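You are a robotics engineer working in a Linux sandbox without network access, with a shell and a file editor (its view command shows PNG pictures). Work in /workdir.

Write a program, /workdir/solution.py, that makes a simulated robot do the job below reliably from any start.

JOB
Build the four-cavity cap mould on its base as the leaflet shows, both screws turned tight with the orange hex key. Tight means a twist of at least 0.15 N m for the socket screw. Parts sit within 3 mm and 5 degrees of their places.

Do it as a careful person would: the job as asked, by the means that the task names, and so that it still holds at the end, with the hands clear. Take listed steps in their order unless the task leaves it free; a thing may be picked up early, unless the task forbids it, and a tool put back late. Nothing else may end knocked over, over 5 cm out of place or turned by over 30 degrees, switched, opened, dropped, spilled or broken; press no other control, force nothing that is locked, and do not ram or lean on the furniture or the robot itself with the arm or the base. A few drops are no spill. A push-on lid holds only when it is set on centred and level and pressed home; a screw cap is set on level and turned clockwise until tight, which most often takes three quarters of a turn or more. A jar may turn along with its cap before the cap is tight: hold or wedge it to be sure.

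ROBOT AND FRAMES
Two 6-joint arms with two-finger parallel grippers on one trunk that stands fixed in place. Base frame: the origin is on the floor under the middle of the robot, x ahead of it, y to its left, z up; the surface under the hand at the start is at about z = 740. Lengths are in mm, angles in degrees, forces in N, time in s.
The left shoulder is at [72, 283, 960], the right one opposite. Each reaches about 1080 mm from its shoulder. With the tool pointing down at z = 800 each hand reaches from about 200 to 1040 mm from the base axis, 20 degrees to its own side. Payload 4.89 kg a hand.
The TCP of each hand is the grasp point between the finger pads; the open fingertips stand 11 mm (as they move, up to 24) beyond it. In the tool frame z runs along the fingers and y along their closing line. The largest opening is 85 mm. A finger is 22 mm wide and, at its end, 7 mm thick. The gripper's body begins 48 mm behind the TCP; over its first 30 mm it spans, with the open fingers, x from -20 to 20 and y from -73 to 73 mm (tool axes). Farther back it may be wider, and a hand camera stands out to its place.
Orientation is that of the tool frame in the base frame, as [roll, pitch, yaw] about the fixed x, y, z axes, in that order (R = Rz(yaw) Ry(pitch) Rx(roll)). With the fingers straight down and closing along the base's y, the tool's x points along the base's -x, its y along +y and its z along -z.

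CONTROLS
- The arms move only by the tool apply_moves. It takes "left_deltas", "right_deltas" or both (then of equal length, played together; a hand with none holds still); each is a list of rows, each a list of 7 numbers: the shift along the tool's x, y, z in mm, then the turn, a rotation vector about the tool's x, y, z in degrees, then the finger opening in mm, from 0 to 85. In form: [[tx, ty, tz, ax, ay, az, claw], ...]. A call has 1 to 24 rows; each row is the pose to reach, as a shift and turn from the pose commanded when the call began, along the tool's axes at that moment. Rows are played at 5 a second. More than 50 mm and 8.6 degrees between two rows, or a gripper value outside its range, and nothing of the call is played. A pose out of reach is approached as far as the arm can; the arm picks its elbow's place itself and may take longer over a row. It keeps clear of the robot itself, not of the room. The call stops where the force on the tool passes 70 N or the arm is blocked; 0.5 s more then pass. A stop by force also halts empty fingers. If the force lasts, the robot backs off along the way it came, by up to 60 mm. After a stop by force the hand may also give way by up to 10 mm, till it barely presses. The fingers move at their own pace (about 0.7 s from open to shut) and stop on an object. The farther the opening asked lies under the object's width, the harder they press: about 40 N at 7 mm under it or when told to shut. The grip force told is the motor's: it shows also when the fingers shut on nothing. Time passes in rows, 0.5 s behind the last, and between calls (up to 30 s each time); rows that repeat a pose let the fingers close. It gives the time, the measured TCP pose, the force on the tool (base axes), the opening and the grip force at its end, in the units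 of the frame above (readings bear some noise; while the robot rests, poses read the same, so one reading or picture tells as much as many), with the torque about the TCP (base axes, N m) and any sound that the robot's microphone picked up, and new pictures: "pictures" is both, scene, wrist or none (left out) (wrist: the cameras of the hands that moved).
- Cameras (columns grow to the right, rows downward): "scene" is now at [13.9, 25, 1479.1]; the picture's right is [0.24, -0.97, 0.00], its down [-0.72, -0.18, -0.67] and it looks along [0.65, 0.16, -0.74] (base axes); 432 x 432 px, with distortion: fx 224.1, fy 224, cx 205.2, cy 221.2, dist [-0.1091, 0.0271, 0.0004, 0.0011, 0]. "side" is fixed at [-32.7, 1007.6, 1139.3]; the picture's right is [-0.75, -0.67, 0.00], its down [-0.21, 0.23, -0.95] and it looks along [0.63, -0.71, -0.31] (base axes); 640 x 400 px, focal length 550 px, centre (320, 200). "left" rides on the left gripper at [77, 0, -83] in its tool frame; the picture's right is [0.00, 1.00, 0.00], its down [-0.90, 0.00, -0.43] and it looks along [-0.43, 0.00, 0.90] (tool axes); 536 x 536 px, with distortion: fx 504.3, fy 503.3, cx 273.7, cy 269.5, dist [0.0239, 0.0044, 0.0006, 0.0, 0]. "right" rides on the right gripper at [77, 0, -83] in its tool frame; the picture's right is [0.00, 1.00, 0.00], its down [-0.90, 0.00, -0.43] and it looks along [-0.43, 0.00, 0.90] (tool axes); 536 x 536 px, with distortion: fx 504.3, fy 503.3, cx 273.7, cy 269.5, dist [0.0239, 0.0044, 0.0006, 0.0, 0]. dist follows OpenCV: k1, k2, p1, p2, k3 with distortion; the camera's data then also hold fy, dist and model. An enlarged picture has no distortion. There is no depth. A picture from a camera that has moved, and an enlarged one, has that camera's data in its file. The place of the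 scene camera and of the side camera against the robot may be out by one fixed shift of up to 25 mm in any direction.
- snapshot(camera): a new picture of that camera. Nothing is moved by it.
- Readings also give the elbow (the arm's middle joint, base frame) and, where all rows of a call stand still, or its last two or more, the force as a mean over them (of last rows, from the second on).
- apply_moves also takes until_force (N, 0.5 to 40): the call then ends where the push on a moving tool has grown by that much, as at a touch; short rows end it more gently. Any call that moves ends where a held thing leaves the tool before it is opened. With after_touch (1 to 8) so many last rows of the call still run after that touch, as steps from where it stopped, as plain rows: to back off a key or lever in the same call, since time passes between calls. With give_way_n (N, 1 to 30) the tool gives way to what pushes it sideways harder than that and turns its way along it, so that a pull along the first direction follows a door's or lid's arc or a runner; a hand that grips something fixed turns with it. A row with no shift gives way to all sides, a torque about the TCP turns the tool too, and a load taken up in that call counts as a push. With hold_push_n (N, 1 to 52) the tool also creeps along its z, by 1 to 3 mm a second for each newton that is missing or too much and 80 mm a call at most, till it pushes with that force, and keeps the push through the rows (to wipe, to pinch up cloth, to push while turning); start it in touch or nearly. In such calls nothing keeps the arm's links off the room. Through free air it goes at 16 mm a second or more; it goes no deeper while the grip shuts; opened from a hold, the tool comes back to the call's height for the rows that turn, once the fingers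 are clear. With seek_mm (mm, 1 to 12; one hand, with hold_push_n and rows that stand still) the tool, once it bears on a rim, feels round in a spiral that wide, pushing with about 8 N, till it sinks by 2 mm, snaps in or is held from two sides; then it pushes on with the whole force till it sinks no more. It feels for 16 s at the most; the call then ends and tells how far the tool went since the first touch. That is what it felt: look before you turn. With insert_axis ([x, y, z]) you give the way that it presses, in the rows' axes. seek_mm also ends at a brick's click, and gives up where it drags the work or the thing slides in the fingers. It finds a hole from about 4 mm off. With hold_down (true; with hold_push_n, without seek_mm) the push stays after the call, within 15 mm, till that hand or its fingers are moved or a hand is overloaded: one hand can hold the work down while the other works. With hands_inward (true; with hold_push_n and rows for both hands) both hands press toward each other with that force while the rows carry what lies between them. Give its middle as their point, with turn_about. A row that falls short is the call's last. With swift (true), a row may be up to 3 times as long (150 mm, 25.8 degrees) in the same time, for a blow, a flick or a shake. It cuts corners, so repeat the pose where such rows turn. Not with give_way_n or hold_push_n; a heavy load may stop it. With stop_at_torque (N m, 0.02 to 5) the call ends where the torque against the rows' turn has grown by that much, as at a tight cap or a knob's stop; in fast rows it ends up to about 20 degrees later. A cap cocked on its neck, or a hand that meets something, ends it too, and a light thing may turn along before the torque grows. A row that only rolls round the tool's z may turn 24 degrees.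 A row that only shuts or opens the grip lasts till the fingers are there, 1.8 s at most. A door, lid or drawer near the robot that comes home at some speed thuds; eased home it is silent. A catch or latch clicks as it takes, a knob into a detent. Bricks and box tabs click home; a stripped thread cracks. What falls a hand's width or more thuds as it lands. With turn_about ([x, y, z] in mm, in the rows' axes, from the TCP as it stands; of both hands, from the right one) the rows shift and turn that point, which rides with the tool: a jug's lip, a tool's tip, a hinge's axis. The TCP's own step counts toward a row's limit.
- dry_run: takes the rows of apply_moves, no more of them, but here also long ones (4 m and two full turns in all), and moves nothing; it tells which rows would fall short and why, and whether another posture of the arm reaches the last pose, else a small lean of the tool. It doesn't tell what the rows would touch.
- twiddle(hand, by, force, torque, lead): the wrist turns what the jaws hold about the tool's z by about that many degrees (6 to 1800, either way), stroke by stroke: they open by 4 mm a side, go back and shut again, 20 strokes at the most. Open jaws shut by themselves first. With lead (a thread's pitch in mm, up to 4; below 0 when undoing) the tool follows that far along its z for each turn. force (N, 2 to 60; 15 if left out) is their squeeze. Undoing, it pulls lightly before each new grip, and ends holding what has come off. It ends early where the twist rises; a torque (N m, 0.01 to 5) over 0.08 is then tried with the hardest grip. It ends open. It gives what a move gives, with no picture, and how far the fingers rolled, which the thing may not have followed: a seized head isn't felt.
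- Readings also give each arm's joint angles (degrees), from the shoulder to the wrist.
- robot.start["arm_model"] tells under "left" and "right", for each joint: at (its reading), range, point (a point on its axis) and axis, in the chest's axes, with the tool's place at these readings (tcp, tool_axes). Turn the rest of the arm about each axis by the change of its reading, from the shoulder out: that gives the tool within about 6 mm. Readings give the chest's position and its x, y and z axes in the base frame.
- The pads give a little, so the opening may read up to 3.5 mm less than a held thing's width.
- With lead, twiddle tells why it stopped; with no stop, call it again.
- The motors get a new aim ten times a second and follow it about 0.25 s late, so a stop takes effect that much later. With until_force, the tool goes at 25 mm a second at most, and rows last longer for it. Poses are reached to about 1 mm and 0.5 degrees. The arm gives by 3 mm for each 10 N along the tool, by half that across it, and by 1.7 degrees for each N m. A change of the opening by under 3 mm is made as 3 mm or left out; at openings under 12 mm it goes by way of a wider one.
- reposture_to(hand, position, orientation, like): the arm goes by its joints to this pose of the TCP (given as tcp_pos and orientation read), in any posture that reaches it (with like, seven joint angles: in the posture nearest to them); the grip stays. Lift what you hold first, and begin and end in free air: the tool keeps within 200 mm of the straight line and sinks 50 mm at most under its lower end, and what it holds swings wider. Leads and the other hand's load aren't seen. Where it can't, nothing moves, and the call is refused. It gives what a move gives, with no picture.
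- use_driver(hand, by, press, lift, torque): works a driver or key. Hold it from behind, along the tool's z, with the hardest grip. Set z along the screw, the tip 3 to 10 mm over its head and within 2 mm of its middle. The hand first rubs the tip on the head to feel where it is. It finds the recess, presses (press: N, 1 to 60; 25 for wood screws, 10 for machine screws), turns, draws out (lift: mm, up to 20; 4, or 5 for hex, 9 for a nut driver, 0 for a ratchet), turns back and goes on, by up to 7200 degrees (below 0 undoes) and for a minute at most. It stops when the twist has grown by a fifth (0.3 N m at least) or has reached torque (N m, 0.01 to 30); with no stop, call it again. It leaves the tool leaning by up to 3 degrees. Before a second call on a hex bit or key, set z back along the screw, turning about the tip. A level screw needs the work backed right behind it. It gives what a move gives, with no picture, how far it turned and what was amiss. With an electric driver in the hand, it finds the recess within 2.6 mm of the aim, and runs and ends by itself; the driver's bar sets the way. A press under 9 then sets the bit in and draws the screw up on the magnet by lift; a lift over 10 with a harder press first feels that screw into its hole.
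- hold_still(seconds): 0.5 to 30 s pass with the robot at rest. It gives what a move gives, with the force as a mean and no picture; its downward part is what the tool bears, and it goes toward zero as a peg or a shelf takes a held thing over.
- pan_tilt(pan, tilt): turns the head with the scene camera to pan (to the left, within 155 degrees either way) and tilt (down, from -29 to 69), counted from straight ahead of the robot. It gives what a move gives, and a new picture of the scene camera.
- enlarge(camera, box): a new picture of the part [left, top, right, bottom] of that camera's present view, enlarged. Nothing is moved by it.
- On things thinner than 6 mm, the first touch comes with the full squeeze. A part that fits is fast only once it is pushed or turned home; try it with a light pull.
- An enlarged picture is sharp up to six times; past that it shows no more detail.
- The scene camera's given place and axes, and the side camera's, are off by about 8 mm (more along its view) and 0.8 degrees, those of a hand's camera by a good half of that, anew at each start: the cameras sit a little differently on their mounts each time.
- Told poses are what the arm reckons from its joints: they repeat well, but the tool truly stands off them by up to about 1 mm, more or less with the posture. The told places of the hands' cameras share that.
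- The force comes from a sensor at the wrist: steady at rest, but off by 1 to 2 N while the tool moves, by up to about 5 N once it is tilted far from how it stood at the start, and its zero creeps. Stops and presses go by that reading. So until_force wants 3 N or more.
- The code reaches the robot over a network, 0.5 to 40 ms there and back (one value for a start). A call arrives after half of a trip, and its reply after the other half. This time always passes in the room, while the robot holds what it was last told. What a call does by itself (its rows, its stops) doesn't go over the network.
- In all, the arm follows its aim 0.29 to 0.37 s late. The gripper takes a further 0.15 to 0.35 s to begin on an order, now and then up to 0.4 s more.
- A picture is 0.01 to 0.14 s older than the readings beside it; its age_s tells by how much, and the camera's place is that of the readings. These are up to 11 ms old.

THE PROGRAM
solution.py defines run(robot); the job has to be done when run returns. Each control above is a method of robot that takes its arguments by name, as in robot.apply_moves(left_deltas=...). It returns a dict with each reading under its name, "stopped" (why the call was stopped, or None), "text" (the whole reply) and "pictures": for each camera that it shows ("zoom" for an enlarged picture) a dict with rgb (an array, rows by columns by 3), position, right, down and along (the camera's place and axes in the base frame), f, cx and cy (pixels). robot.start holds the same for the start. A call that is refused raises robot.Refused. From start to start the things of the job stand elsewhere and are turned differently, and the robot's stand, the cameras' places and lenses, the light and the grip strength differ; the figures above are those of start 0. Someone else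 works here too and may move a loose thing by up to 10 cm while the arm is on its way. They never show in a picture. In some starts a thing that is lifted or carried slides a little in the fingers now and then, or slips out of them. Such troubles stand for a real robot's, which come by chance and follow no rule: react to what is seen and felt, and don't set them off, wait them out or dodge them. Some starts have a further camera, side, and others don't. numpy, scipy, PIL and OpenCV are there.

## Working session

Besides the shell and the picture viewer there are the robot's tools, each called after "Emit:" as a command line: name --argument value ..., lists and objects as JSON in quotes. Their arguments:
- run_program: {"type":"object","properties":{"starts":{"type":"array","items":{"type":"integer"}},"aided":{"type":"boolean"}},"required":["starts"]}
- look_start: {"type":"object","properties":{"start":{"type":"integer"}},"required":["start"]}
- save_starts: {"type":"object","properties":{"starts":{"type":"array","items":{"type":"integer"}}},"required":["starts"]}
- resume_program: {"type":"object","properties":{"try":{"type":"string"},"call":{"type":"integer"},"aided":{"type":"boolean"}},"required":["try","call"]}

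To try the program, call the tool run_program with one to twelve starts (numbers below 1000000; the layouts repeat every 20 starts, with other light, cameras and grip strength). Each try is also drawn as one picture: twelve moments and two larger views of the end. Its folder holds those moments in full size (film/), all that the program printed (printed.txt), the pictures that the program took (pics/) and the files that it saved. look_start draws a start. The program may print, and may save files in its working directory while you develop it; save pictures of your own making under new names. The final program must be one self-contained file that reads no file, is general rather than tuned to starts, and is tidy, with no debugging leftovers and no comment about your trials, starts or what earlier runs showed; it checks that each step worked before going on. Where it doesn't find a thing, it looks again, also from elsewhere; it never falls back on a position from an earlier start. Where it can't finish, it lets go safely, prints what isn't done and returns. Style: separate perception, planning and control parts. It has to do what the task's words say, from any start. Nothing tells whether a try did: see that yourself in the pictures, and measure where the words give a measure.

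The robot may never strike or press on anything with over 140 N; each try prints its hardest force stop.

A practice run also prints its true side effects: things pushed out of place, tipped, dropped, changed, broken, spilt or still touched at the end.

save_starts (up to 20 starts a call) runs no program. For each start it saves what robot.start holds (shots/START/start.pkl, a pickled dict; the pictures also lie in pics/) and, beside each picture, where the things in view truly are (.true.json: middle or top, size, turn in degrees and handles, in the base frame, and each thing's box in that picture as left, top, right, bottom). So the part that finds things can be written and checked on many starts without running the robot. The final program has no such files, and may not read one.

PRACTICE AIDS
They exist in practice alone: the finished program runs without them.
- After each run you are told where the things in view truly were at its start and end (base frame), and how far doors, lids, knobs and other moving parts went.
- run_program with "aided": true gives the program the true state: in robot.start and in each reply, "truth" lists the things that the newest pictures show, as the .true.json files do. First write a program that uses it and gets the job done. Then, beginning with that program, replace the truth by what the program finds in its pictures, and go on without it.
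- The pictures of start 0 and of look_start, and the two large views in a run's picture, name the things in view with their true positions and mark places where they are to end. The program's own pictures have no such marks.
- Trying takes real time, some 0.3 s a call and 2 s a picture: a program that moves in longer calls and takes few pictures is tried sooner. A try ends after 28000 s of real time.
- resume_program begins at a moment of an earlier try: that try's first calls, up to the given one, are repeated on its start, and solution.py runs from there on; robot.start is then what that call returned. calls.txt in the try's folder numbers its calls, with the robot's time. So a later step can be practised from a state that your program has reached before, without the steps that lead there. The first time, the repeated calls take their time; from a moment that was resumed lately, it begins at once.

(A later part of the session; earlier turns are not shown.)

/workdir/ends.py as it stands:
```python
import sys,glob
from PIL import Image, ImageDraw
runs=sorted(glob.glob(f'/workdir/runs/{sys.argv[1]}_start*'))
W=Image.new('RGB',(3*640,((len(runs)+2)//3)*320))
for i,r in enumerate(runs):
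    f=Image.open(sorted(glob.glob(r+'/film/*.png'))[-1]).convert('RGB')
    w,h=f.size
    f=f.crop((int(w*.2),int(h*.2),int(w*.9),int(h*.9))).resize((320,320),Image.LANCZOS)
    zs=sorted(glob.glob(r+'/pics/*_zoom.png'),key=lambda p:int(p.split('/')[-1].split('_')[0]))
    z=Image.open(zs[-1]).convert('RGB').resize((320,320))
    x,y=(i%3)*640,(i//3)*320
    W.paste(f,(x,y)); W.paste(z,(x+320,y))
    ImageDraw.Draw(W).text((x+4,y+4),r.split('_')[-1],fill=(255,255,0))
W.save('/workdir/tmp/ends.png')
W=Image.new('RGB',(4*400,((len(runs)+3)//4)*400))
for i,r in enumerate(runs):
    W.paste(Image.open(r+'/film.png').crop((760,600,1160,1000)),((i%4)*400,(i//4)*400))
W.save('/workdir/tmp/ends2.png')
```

```bash
cd /workdir && cmp solution.py tmp/final_v12.py && echo same && python3 ends.py 052 && ls -la tmp/ends.png && uptime && nproc
```

```text
same
-rw-r--r-- 1 agent agent 911692 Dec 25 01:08 tmp/ends.png
 01:08:32 up 23:50,  0 users,  load average: 0.02, 0.19, 0.40
2
```

View /workdir/tmp/ends.png

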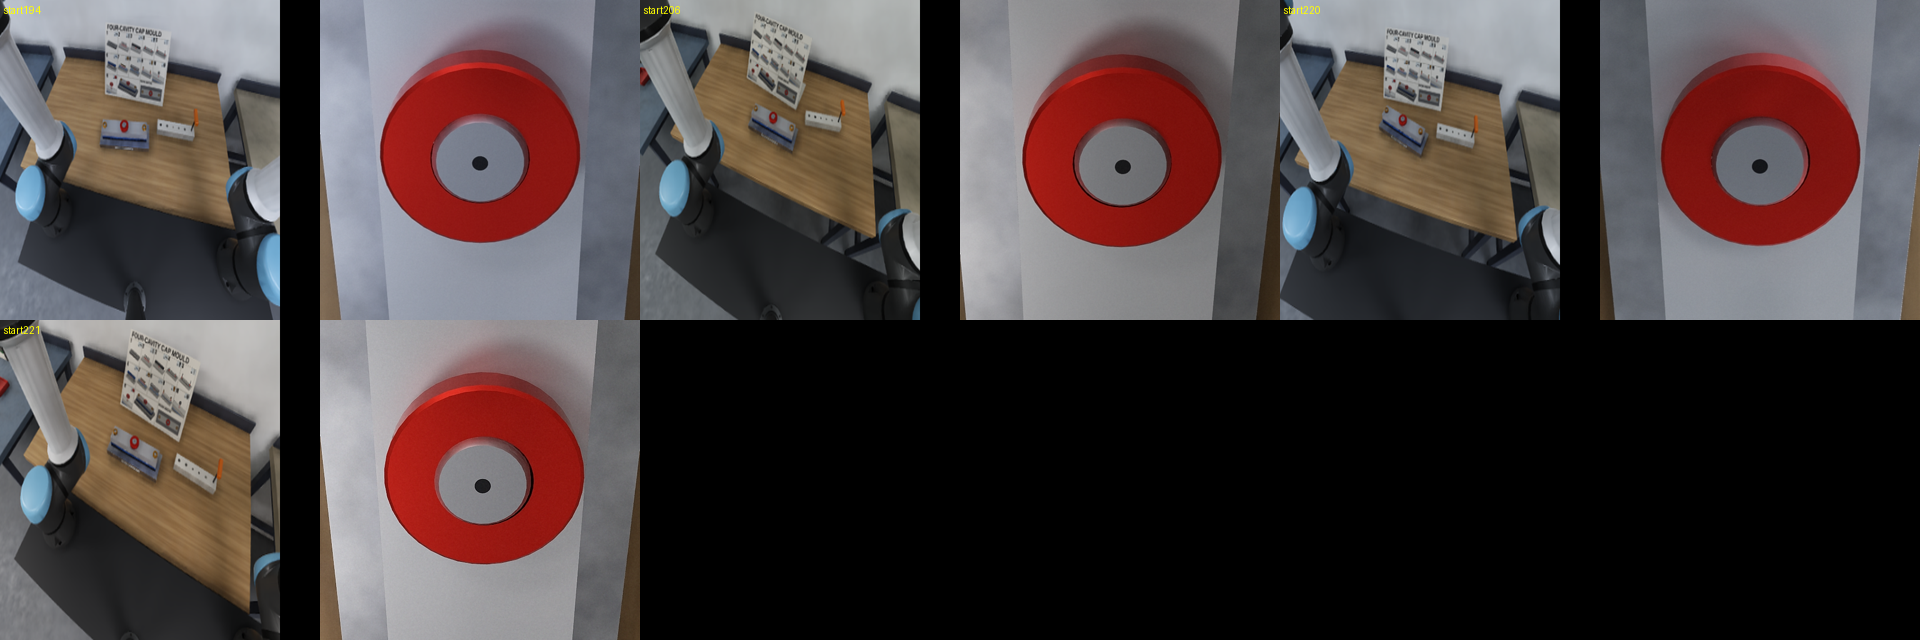

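```bash
cd /workdir && cat ends.py | head -20; for r in 048 049 052; do for d in $(ls -d */*${r}* 2>/dev/null | head -14); do echo "$d $(stat -c '%y' $d | cut -c12-19) $(find $d -type f -printf '%TT\n' | sort | sed -n '1p;$p' | cut -c1-8 | tr '\n' ' ')"; done; done
```

```text
import sys,glob
from PIL import Image, ImageDraw
runs=sorted(glob.glob(f'/workdir/runs/{sys.argv[1]}_start*'))
W=Image.new('RGB',(3*640,((len(runs)+2)//3)*320))
for i,r in enumerate(runs):
    f=Image.open(sorted(glob.glob(r+'/film/*.png'))[-1]).convert('RGB')
    w,h=f.size
    f=f.crop((int(w*.2),int(h*.2),int(w*.9),int(h*.9))).resize((320,320),Image.LANCZOS)
    zs=sorted(glob.glob(r+'/pics/*_zoom.png'),key=lambda p:int(p.split('/')[-1].split('_')[0]))
    z=Image.open(zs[-1]).convert('RGB').resize((320,320))
    x,y=(i%3)*640,(i//3)*320
    W.paste(f,(x,y)); W.paste(z,(x+320,y))
    ImageDraw.Draw(W).text((x+4,y+4),r.split('_')[-1],fill=(255,255,0))
W.save('/workdir/tmp/ends.png')
W=Image.new('RGB',(4*400,((len(runs)+3)//4)*400))
for i,r in enumerate(runs):
    W.paste(Image.open(r+'/film.png').crop((760,600,1160,1000)),((i%4)*400,(i//4)*400))
W.save('/workdir/tmp/ends2.png')
runs/048_start180 21:42:15 00:00:00 21:41:21 
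runs/048_start181 21:44:20 00:00:00 21:43:40 
runs/048_start184 21:43:53 00:00:00 21:43:07 
runs/048_start186 21:52:51 00:00:00 21:51:41 
runs/048_start190 21:43:53 00:00:00 21:43:10 
runs/048_start192 21:45:57 00:00:00 21:44:53 
runs/048_start193 21:49:31 00:00:00 21:48:34 
runs/048_start195 21:46:29 00:00:00 21:45:36 
runs/048_start196 21:42:31 00:00:00 21:41:42 
runs/048_start197 21:47:29 00:00:00 21:46:32 
runs/048_start198 21:46:35 00:00:00 21:45:45 
runs/048_start199 21:42:22 00:00:00 21:41:35 
runs/049_start182 22:40:47 00:00:00 22:39:43 
runs/049_start183 22:36:46 00:00:00 22:35:48 
runs/049_start185 22:43:19 00:00:00 22:42:11 
runs/049_start187 22:48:05 00:00:00 22:46:55 
runs/049_start188 22:44:45 00:00:00 22:43:32 
runs/049_start189 22:48:52 00:00:00 22:47:34 
runs/049_start191 22:50:49 00:00:00 22:49:41 
runs/049_start194 22:32:34 00:00:00 22:31:30 
runs/049_start206 00:13:34 00:00:00 21:57:03 
runs/049_start215 22:44:51 00:00:00 22:43:39 
runs/049_start217 22:42:30 00:00:00 22:41:26 
runs/049_start218 22:47:06 00:00:00 22:45:46 
tmp/049_start194.pkl 00:16:43 00:16:43 00:16:43 
tmp/049_start206.pkl 00:19:11 00:19:11 00:19:11 
runs/052_start194 01:06:50 00:00:00 01:06:02 
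runs/052_start206 01:07:50 00:00:00 01:06:57 
runs/052_start220 01:02:59 00:00:00 01:02:10 
runs/052_start221 01:06:14 00:00:00 01:05:25 
```

Emit:
run_program --starts '[222,223,224,225,227,228,229,230]'

```text
start 222: the program ran to its end; ended at 1375 s after 721 calls; force stops 0; side effects: none; picture: runs/053_start222/film.png
truly, at the start (base frame, mm): mould base middle [381.0, 87.0, 752.0], turned -31.0 degrees; core retainer plate middle [285.0, 435.0, 746.0], turned -94.0 degrees; stripper plate middle [446.0, 429.0, 746.0], turned 89.0 degrees; cavity plate middle [576.0, 420.0, 753.0], turned -85.0 degrees; core middle [374.0, -102.0, 764.0], turned -10.0 degrees; stripper ring middle [196.0, -125.0, 746.0], turned -6.0 degrees; core middle [446.0, -158.0, 764.0], turned -162.0 degrees; stripper ring middle [315.0, -104.0, 746.0], turned 85.0 degrees; core middle [469.0, -347.0, 764.0], turned 74.0 degrees; stripper ring middle [254.0, -253.0, 746.0], turned 24.0 degrees; core middle [382.0, -256.0, 764.0], turned -125.0 degrees; stripper ring middle [589.0, -25.0, 746.0], turned -165.0 degrees; guide pillar middle [526.0, -96.0, 783.0], turned -94.0 degrees; guide bush middle [274.0, -191.0, 756.0], turned 20.0 degrees; guide pillar middle [523.0, -136.0, 783.0], turned -94.0 degrees; guide bush middle [654.0, -160.0, 756.0], turned -85.0 degrees
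truly, at the end (base frame, mm): mould base middle [381.0, 87.0, 752.0], turned -31.0 degrees; core retainer plate middle [380.0, 87.0, 771.0], turned 149.0 degrees; stripper plate middle [446.0, 429.0, 746.0], turned 89.0 degrees; cavity plate middle [576.0, 420.0, 753.0], turned -85.0 degrees; core middle [435.0, 55.0, 783.0], turned 3.0 degrees; stripper ring middle [196.0, -125.0, 746.0], turned -6.0 degrees; core middle [399.0, 76.0, 783.0], turned -65.0 degrees; stripper ring middle [317.0, -106.0, 746.0], turned 87.0 degrees; core middle [327.0, 119.0, 783.0], turned 57.0 degrees; stripper ring middle [254.0, -253.0, 746.0], turned 24.0 degrees; core middle [363.0, 97.0, 783.0], turned -95.0 degrees; stripper ring middle [589.0, -25.0, 746.0], turned -165.0 degrees; guide pillar middle [526.0, -96.0, 783.0], turned -94.0 degrees; guide bush middle [274.0, -193.0, 756.0], turned 19.0 degrees; guide pillar middle [523.0, -136.0, 783.0], turned -94.0 degrees; guide bush middle [654.0, -160.0, 756.0], turned -85.0 degrees
the core is not where it was; trying again
the core slipped out of the fingers; trying again
the core slipped out of the fingers; trying again
the key has slid in the fingers; trying again
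the key's tip was not made out; trying again
the left arm fell short; trying again
the key's tip was not made out; trying again
the left arm fell short; trying again
the key's tip was not made out; trying again
the left arm fell short; trying again
the key's tip was not made out; trying again
the left arm fell short; trying again
Stopped: the hex key slipped out of the fingers. Not done: tighten a screw, put the key back, fit the guide pillar, fit the guide pillar, fit the stripper plate, fit the stripper ring, fit the stripper ring, fit the stripper ring, fit the stripper ring, fit the cavity plate, fit the guide bush, fit the guide bush, fit the sprue bush, fit the locating ring

start 223: the program ran to its end; ended at 1357 s after 768 calls; force stops 0; side effects: none; picture: runs/053_start223/film.png
truly, at the start (base frame, mm): mould base middle [514.0, 312.0, 752.0], turned -91.0 degrees; core retainer plate middle [302.0, 552.0, 746.0], turned 79.0 degrees; stripper plate middle [446.0, 649.0, 746.0], turned -89.0 degrees; cavity plate middle [545.0, 640.0, 753.0], turned -100.0 degrees; core middle [450.0, 42.0, 764.0], turned -141.0 degrees; stripper ring middle [646.0, 309.0, 746.0], turned -178.0 degrees; core middle [636.0, 200.0, 764.0], turned -73.0 degrees; stripper ring middle [418.0, 266.0, 746.0], turned -64.0 degrees; core middle [367.0, 74.0, 764.0], turned -107.0 degrees; stripper ring middle [395.0, 337.0, 746.0], turned 118.0 degrees; core middle [674.0, 133.0, 764.0], turned -92.0 degrees; stripper ring middle [453.0, -220.0, 746.0], turned -68.0 degrees; guide pillar middle [565.0, 114.0, 783.0], turned -86.0 degrees; guide bush middle [388.0, 134.0, 756.0], turned -73.0 degrees; guide pillar middle [568.0, 74.0, 783.0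], turned -86.0 degrees; guide bush middle [315.0, 332.0, 756.0], turned -37.0 degrees
truly, at the end (base frame, mm): mould base middle [515.0, 312.0, 752.0], turned -92.0 degrees; core retainer plate middle [515.0, 312.0, 771.0], turned 89.0 degrees; stripper plate middle [515.0, 312.0, 783.0], turned -92.0 degrees; cavity plate middle [516.0, 312.0, 802.0], turned -92.0 degrees; core middle [515.0, 333.0, 783.0], turned -23.0 degrees; stripper ring middle [515.0, 291.0, 791.0], turned 91.0 degrees; core middle [514.0, 249.0, 783.0], turned -148.0 degrees; stripper ring middle [514.0, 249.0, 791.0], turned 24.0 degrees; core middle [517.0, 375.0, 783.0], turned 11.0 degrees; stripper ring middle [516.0, 333.0, 791.0], turned -167.0 degrees; core middle [514.0, 291.0, 783.0], turned 46.0 degrees; stripper ring middle [517.0, 375.0, 791.0], turned 67.0 degrees; guide pillar middle [518.0, 429.0, 784.0], turned 13.0 degrees; guide bush middle [519.0, 429.0, 809.0], turned 43.0 degrees; guide pillar middle [512.0, 195.0, 784.0], turned -91.0 degrees; guide bush middle [512.0, 195.0, 809.0], turned -128.0 degrees
the core slipped out of the fingers; trying again
the key has slid in the fingers; trying again
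The mould is built.

start 224: the program ran to its end; ended at 1874 s after 1078 calls; force stops 0; side effects: none; picture: runs/053_start224/film.png
truly, at the start (base frame, mm): mould base middle [510.0, 128.0, 752.0], turned -89.0 degrees; core retainer plate middle [306.0, 473.0, 746.0], turned -93.0 degrees; stripper plate middle [414.0, 448.0, 746.0], turned -84.0 degrees; cavity plate middle [555.0, 490.0, 753.0], turned 97.0 degrees; core middle [335.0, 105.0, 764.0], turned 37.0 degrees; stripper ring middle [427.0, -374.0, 746.0], turned -99.0 degrees; core middle [403.0, 25.0, 764.0], turned 160.0 degrees; stripper ring middle [374.0, -202.0, 746.0], turned -146.0 degrees; core middle [238.0, 102.0, 764.0], turned -8.0 degrees; stripper ring middle [586.0, -179.0, 746.0], turned -12.0 degrees; core middle [289.0, -14.0, 764.0], turned -178.0 degrees; stripper ring middle [309.0, -389.0, 746.0], turned -170.0 degrees; guide pillar middle [497.0, -145.0, 783.0], turned -86.0 degrees; guide bush middle [417.0, -120.0, 756.0], turned 116.0 degrees; guide pillar middle [500.0, -185.0, 783.0], turned -86.0 degrees; guide bush middle [305.0, -244.0, 756.0], turned -1.0 degrees
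truly, at the end (base frame, mm): mould base middle [510.0, 128.0, 752.0], turned -89.0 degrees; core retainer plate middle [510.0, 128.0, 771.0], turned 91.0 degrees; stripper plate middle [511.0, 128.0, 783.0], turned -89.0 degrees; cavity plate middle [511.0, 127.0, 802.0], turned 91.0 degrees; core middle [511.0, 107.0, 783.0], turned -47.0 degrees; stripper ring middle [511.0, 149.0, 791.0], turned 8.0 degrees; core middle [512.0, 65.0, 783.0], turned -123.0 degrees; stripper ring middle [511.0, 107.0, 791.0], turned -174.0 degrees; core middle [510.0, 191.0, 783.0], turned -68.0 degrees; stripper ring middle [512.0, 65.0, 791.0], turned -85.0 degrees; core middle [510.0, 149.0, 783.0], turned -72.0 degrees; stripper ring middle [510.0, 191.0, 791.0], turned -65.0 degrees; guide pillar middle [513.0, 11.0, 784.0], turned -134.0 degrees; guide bush middle [513.0, 11.0, 809.0], turned 73.0 degrees; guide pillar middle [509.0, 245.0, 784.0], turned -89.0 degrees; guide bush middle [510.0, 245.0, 809.0], turned 55.0 degrees
the core slipped out of the fingers; trying again
the core slipped out of the fingers; trying again
the stripper ring slipped out of the fingers; trying again
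something lies where the stripper ring was to be set down; trying again
the stripper ring slipped out of the fingers; trying again
the cavity plate slipped out of the fingers; trying again
the guide bush slipped out of the fingers; trying again
The mould is built.

start 225: the program ran to its end; ended at 1385 s after 767 calls; force stops 0; side effects: none; picture: runs/053_start225/film.png
truly, at the start (base frame, mm): mould base middle [465.0, 249.0, 752.0], turned -4.0 degrees; core retainer plate middle [346.0, 526.0, 746.0], turned -91.0 degrees; stripper plate middle [472.0, 484.0, 746.0], turned -101.0 degrees; cavity plate middle [685.0, 482.0, 753.0], turned -18.0 degrees; core middle [442.0, 65.0, 764.0], turned 143.0 degrees; stripper ring middle [495.0, 6.0, 746.0], turned -169.0 degrees; core middle [338.0, 138.0, 764.0], turned -126.0 degrees; stripper ring middle [365.0, -1.0, 746.0], turned 134.0 degrees; core middle [474.0, -127.0, 764.0], turned -170.0 degrees; stripper ring middle [655.0, -129.0, 746.0], turned -84.0 degrees; core middle [364.0, -74.0, 764.0], turned -79.0 degrees; stripper ring middle [588.0, -352.0, 746.0], turned 176.0 degrees; guide pillar middle [565.0, -70.0, 783.0], turned -90.0 degrees; guide bush middle [591.0, 80.0, 756.0], turned 144.0 degrees; guide pillar middle [565.0, -110.0, 783.0], turned -90.0 degrees; guide bush middle [321.0, -220.0, 756.0], turned -166.0 degrees
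truly, at the end (base frame, mm): mould base middle [465.0, 249.0, 752.0], turned -4.0 degrees; core retainer plate middle [466.0, 249.0, 771.0], turned 176.0 degrees; stripper plate middle [466.0, 249.0, 783.0], turned 176.0 degrees; cavity plate middle [466.0, 249.0, 802.0], turned -4.0 degrees; core middle [486.0, 248.0, 783.0], turned 167.0 degrees; stripper ring middle [403.0, 253.0, 791.0], turned -140.0 degrees; core middle [528.0, 245.0, 783.0], turned -173.0 degrees; stripper ring middle [445.0, 251.0, 791.0], turned 176.0 degrees; core middle [403.0, 253.0, 783.0], turned -128.0 degrees; stripper ring middle [487.0, 248.0, 791.0], turned -106.0 degrees; core middle [445.0, 251.0, 783.0], turned -38.0 degrees; stripper ring middle [529.0, 245.0, 791.0], turned 176.0 degrees; guide pillar middle [582.0, 241.0, 784.0], turned -63.0 degrees; guide bush middle [349.0, 258.0, 809.0], turned 154.0 degrees; guide pillar middle [349.0, 258.0, 784.0], turned -5.0 degrees; guide bush middle [583.0, 241.0, 809.0], turned -112.0 degrees
the core is not where it was; trying again
the stripper ring slipped out of the fingers; trying again
The mould is built.

start 227: the program ran to its end; ended at 1270 s after 718 calls; force stops 0; side effects: none; picture: runs/053_start227/film.png
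truly, at the start (base frame, mm): mould base middle [392.0, 184.0, 752.0], turned 168.0 degrees; core retainer plate middle [301.0, 434.0, 746.0], turned 89.0 degrees; stripper plate middle [474.0, 522.0, 746.0], turned -79.0 degrees; cavity plate middle [607.0, 444.0, 753.0], turned -83.0 degrees; core middle [372.0, -214.0, 764.0], turned 99.0 degrees; stripper ring middle [601.0, 203.0, 746.0], turned 13.0 degrees; core middle [614.0, -15.0, 764.0], turned -26.0 degrees; stripper ring middle [303.0, -61.0, 746.0], turned 67.0 degrees; core middle [630.0, -133.0, 764.0], turned -64.0 degrees; stripper ring middle [270.0, -4.0, 746.0], turned -3.0 degrees; core middle [530.0, -331.0, 764.0], turned -79.0 degrees; stripper ring middle [470.0, 16.0, 746.0], turned -89.0 degrees; guide pillar middle [565.0, -70.0, 783.0], turned -90.0 degrees; guide bush middle [433.0, -352.0, 756.0], turned 129.0 degrees; guide pillar middle [565.0, -110.0, 783.0], turned -90.0 degrees; guide bush middle [526.0, 21.0, 756.0], turned 44.0 degrees
truly, at the end (base frame, mm): mould base middle [392.0, 184.0, 752.0], turned 168.0 degrees; core retainer plate middle [392.0, 184.0, 771.0], turned -12.0 degrees; stripper plate middle [392.0, 184.0, 783.0], turned 167.0 degrees; cavity plate middle [393.0, 185.0, 802.0], turned 167.0 degrees; core middle [371.0, 188.0, 783.0], turned 147.0 degrees; stripper ring middle [413.0, 180.0, 791.0], turned 16.0 degrees; core middle [454.0, 170.0, 783.0], turned -68.0 degrees; stripper ring middle [454.0, 170.0, 791.0], turned 98.0 degrees; core middle [412.0, 179.0, 783.0], turned -76.0 degrees; stripper ring middle [372.0, 189.0, 791.0], turned 32.0 degrees; core middle [330.0, 198.0, 783.0], turned -136.0 degrees; stripper ring middle [331.0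, 198.0, 791.0], turned -86.0 degrees; guide pillar middle [278.0, 209.0, 784.0], turned -70.0 degrees; guide bush middle [506.0, 159.0, 809.0], turned 176.0 degrees; guide pillar middle [506.0, 159.0, 784.0], turned -11.0 degrees; guide bush middle [278.0, 210.0, 809.0], turned 60.0 degrees
the socket screw is not where it was; trying again
The mould is built.

start 228: the program ran to its end; ended at 1212 s after 691 calls; force stops 0; side effects: none; picture: runs/053_start228/film.png
truly, at the start (base frame, mm): mould base middle [459.0, 278.0, 752.0], turned -89.0 degrees; core retainer plate middle [253.0, 723.0, 746.0], turned -99.0 degrees; stripper plate middle [395.0, 613.0, 746.0], turned -93.0 degrees; cavity plate middle [566.0, 677.0, 753.0], turned 60.0 degrees; core middle [553.0, 373.0, 764.0], turned 136.0 degrees; stripper ring middle [340.0, 393.0, 746.0], turned -83.0 degrees; core middle [306.0, 160.0, 764.0], turned 0.0 degrees; stripper ring middle [335.0, 2.0, 746.0], turned -71.0 degrees; core middle [389.0, 81.0, 764.0], turned 14.0 degrees; stripper ring middle [225.0, 136.0, 746.0], turned -177.0 degrees; core middle [251.0, -153.0, 764.0], turned 178.0 degrees; stripper ring middle [296.0, 71.0, 746.0], turned 176.0 degrees; guide pillar middle [518.0, 82.0, 783.0], turned -96.0 degrees; guide bush middle [641.0, -24.0, 756.0], turned 156.0 degrees; guide pillar middle [514.0, 42.0, 783.0], turned -96.0 degrees; guide bush middle [259.0, -9.0, 756.0], turned -74.0 degrees
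truly, at the end (base frame, mm): mould base middle [458.0, 278.0, 752.0], turned -89.0 degrees; core retainer plate middle [458.0, 279.0, 771.0], turned -89.0 degrees; stripper plate middle [458.0, 279.0, 783.0], turned -89.0 degrees; cavity plate middle [458.0, 279.0, 802.0], turned 91.0 degrees; core middle [458.0, 299.0, 783.0], turned 46.0 degrees; stripper ring middle [459.0, 216.0, 791.0], turned 171.0 degrees; core middle [459.0, 215.0, 783.0], turned -58.0 degrees; stripper ring middle [457.0, 342.0, 791.0], turned 47.0 degrees; core middle [459.0, 257.0, 783.0], turned -46.0 degrees; stripper ring middle [458.0, 300.0, 791.0], turned -73.0 degrees; core middle [457.0, 342.0, 783.0], turned -32.0 degrees; stripper ring middle [458.0, 258.0, 791.0], turned -63.0 degrees; guide pillar middle [456.0, 396.0, 784.0], turned 15.0 degrees; guide bush middle [455.0, 396.0, 809.0], turned 126.0 degrees; guide pillar middle [460.0, 161.0, 783.0], turned -89.0 degrees; guide bush middle [459.0, 161.0, 809.0], turned -119.0 degrees
the locating ring is not where it was; trying again
The mould is built.

start 229: the program ran to its end; ended at 1148 s after 661 calls; force stops 0; side effects: none; picture: runs/053_start229/film.png
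truly, at the start (base frame, mm): mould base middle [429.0, 94.0, 752.0], turned -90.0 degrees; core retainer plate middle [255.0, 412.0, 746.0], turned -74.0 degrees; stripper plate middle [391.0, 417.0, 746.0], turned -89.0 degrees; cavity plate middle [554.0, 360.0, 753.0], turned -97.0 degrees; core middle [552.0, -16.0, 764.0], turned -170.0 degrees; stripper ring middle [272.0, -93.0, 746.0], turned -173.0 degrees; core middle [260.0, 123.0, 764.0], turned 88.0 degrees; stripper ring middle [567.0, 59.0, 746.0], turned 13.0 degrees; core middle [400.0, -249.0, 764.0], turned -150.0 degrees; stripper ring middle [257.0, 35.0, 746.0], turned 18.0 degrees; core middle [306.0, -252.0, 764.0], turned -5.0 degrees; stripper ring middle [246.0, -235.0, 746.0], turned -114.0 degrees; guide pillar middle [497.0, -106.0, 783.0], turned -66.0 degrees; guide bush middle [336.0, 120.0, 756.0], turned 80.0 degrees; guide pillar middle [514.0, -143.0, 783.0], turned -66.0 degrees; guide bush middle [267.0, -20.0, 756.0], turned 143.0 degrees
truly, at the end (base frame, mm): mould base middle [429.0, 94.0, 752.0], turned -90.0 degrees; core retainer plate middle [429.0, 94.0, 771.0], turned 90.0 degrees; stripper plate middle [429.0, 94.0, 783.0], turned -90.0 degrees; cavity plate middle [428.0, 94.0, 802.0], turned -90.0 degrees; core middle [429.0, 73.0, 783.0], turned 129.0 degrees; stripper ring middle [429.0, 115.0, 791.0], turned 141.0 degrees; core middle [429.0, 31.0, 783.0], turned 29.0 degrees; stripper ring middle [429.0, 31.0, 791.0], turned -45.0 degrees; core middle [429.0, 115.0, 783.0], turned -180.0 degrees; stripper ring middle [429.0, 73.0, 791.0], turned -26.0 degrees; core middle [429.0, 156.0, 783.0], turned -34.0 degrees; stripper ring middle [428.0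, 157.0, 791.0], turned -160.0 degrees; guide pillar middle [429.0, -23.0, 783.0], turned -123.0 degrees; guide bush middle [430.0, -23.0, 809.0], turned -13.0 degrees; guide pillar middle [428.0, 211.0, 783.0], turned -89.0 degrees; guide bush middle [428.0, 211.0, 809.0], turned 98.0 degrees
The mould is built.

start 230: the program ran to its end; ended at 1149 s after 650 calls; force stops 0; side effects: none; picture: runs/053_start230/film.png
truly, at the start (base frame, mm): mould base middle [489.0, 202.0, 752.0], turned 119.0 degrees; core retainer plate middle [270.0, 485.0, 746.0], turned -95.0 degrees; stripper plate middle [393.0, 559.0, 746.0], turned -82.0 degrees; cavity plate middle [589.0, 604.0, 753.0], turned 135.0 degrees; core middle [364.0, -9.0, 764.0], turned -89.0 degrees; stripper ring middle [268.0, 125.0, 746.0], turned -9.0 degrees; core middle [220.0, -119.0, 764.0], turned 109.0 degrees; stripper ring middle [251.0, 29.0, 746.0], turned -85.0 degrees; core middle [310.0, -85.0, 764.0], turned 87.0 degrees; stripper ring middle [389.0, -93.0, 746.0], turned 50.0 degrees; core middle [250.0, -181.0, 764.0], turned -127.0 degrees; stripper ring middle [329.0, 110.0, 746.0], turned 115.0 degrees; guide pillar middle [532.0, -12.0, 783.0], turned -97.0 degrees; guide bush middle [307.0, 190.0, 756.0], turned 75.0 degrees; guide pillar middle [527.0, -51.0, 783.0], turned -97.0 degrees; guide bush middle [308.0, 280.0, 756.0], turned 87.0 degrees
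truly, at the end (base frame, mm): mould base middle [488.0, 202.0, 752.0], turned 119.0 degrees; core retainer plate middle [489.0, 202.0, 771.0], turned 119.0 degrees; stripper plate middle [489.0, 202.0, 783.0], turned -61.0 degrees; cavity plate middle [489.0, 202.0, 802.0], turned 119.0 degrees; core middle [519.0, 147.0, 783.0], turned -106.0 degrees; stripper ring middle [499.0, 183.0, 791.0], turned -43.0 degrees; core middle [479.0, 220.0, 783.0], turned -118.0 degrees; stripper ring middle [479.0, 221.0, 791.0], turned -115.0 degrees; core middle [499.0, 184.0, 783.0], turned 70.0 degrees; stripper ring middle [458.0, 257.0, 791.0], turned 35.0 degrees; core middle [458.0, 257.0, 783.0], turned -128.0 degrees; stripper ring middle [519.0, 147.0, 791.0], turned 83.0 degrees; guide pillar middle [433.0, 305.0, 783.0], turned -121.0 degrees; guide bush middle [433.0, 305.0, 809.0], turned 29.0 degrees; guide pillar middle [545.0, 100.0, 784.0], turned -61.0 degrees; guide bush middle [545.0, 100.0, 809.0], turned 26.0 degrees
The mould is built.
```

```bash
cd /workdir && cmp solution.py tmp/final_v12.py && echo same && python3 ends.py 053
```

```text
same
```

View /workdir/tmp/ends.png

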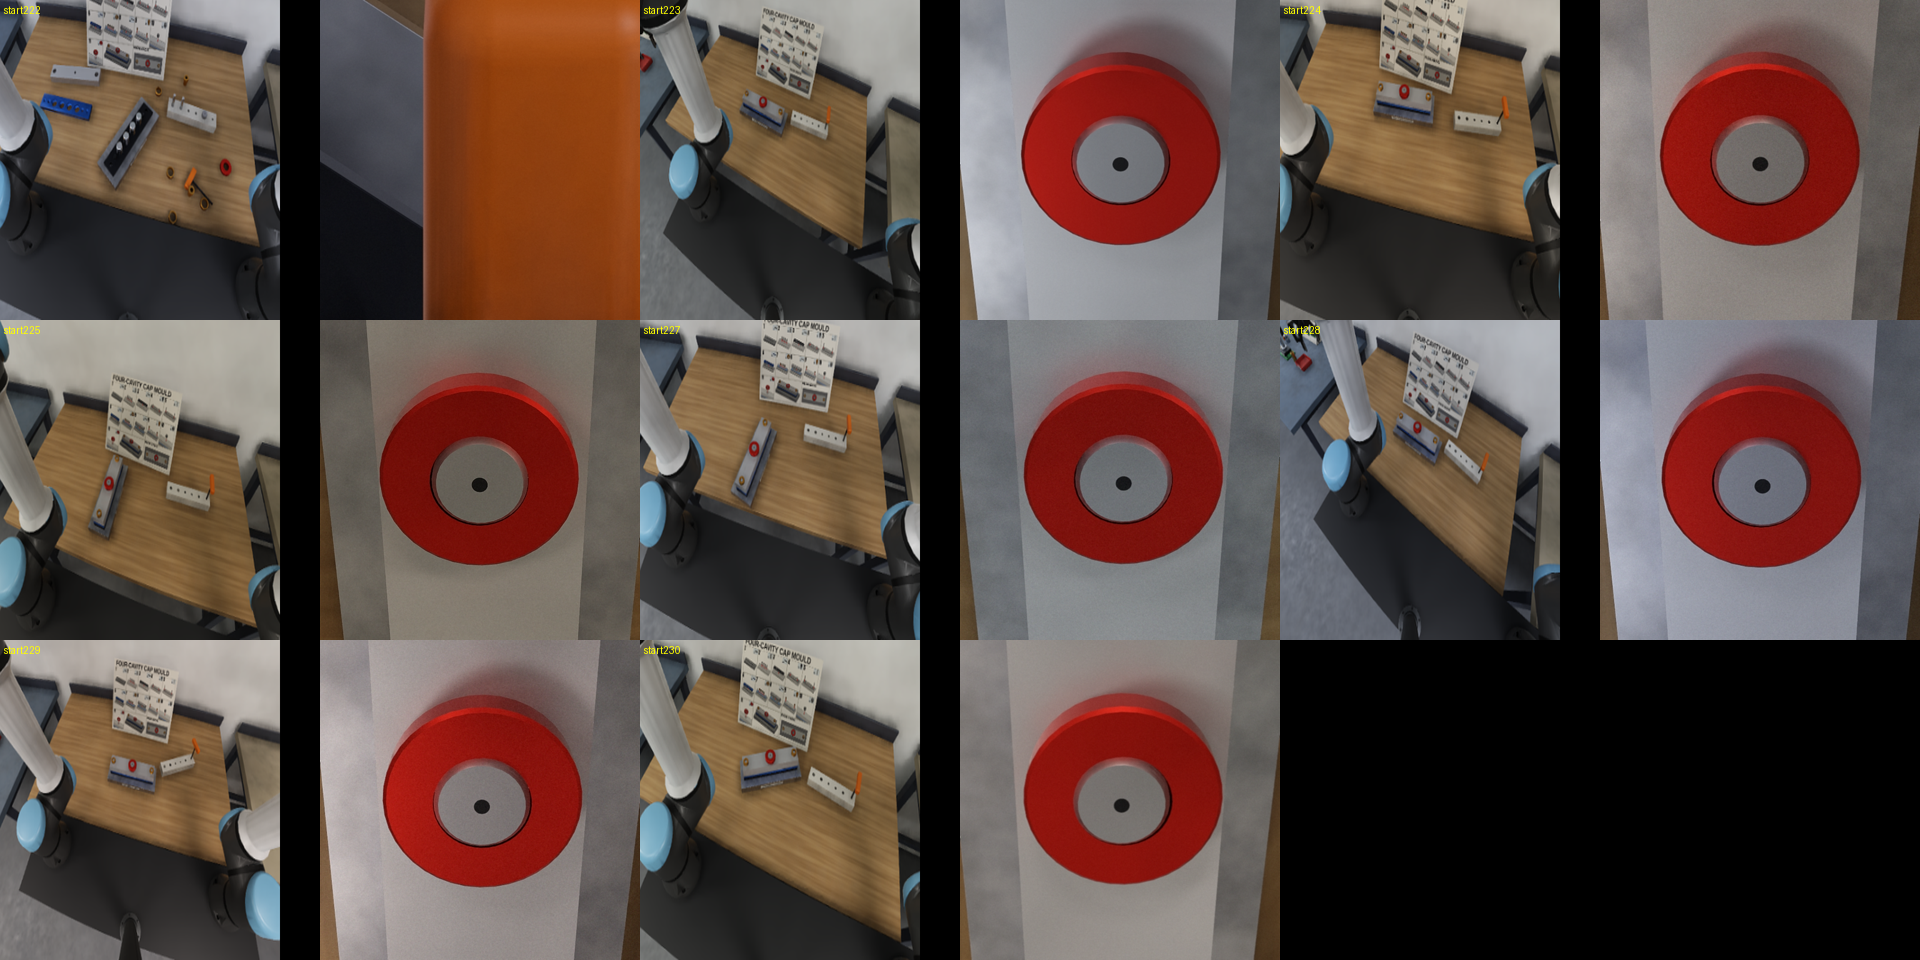

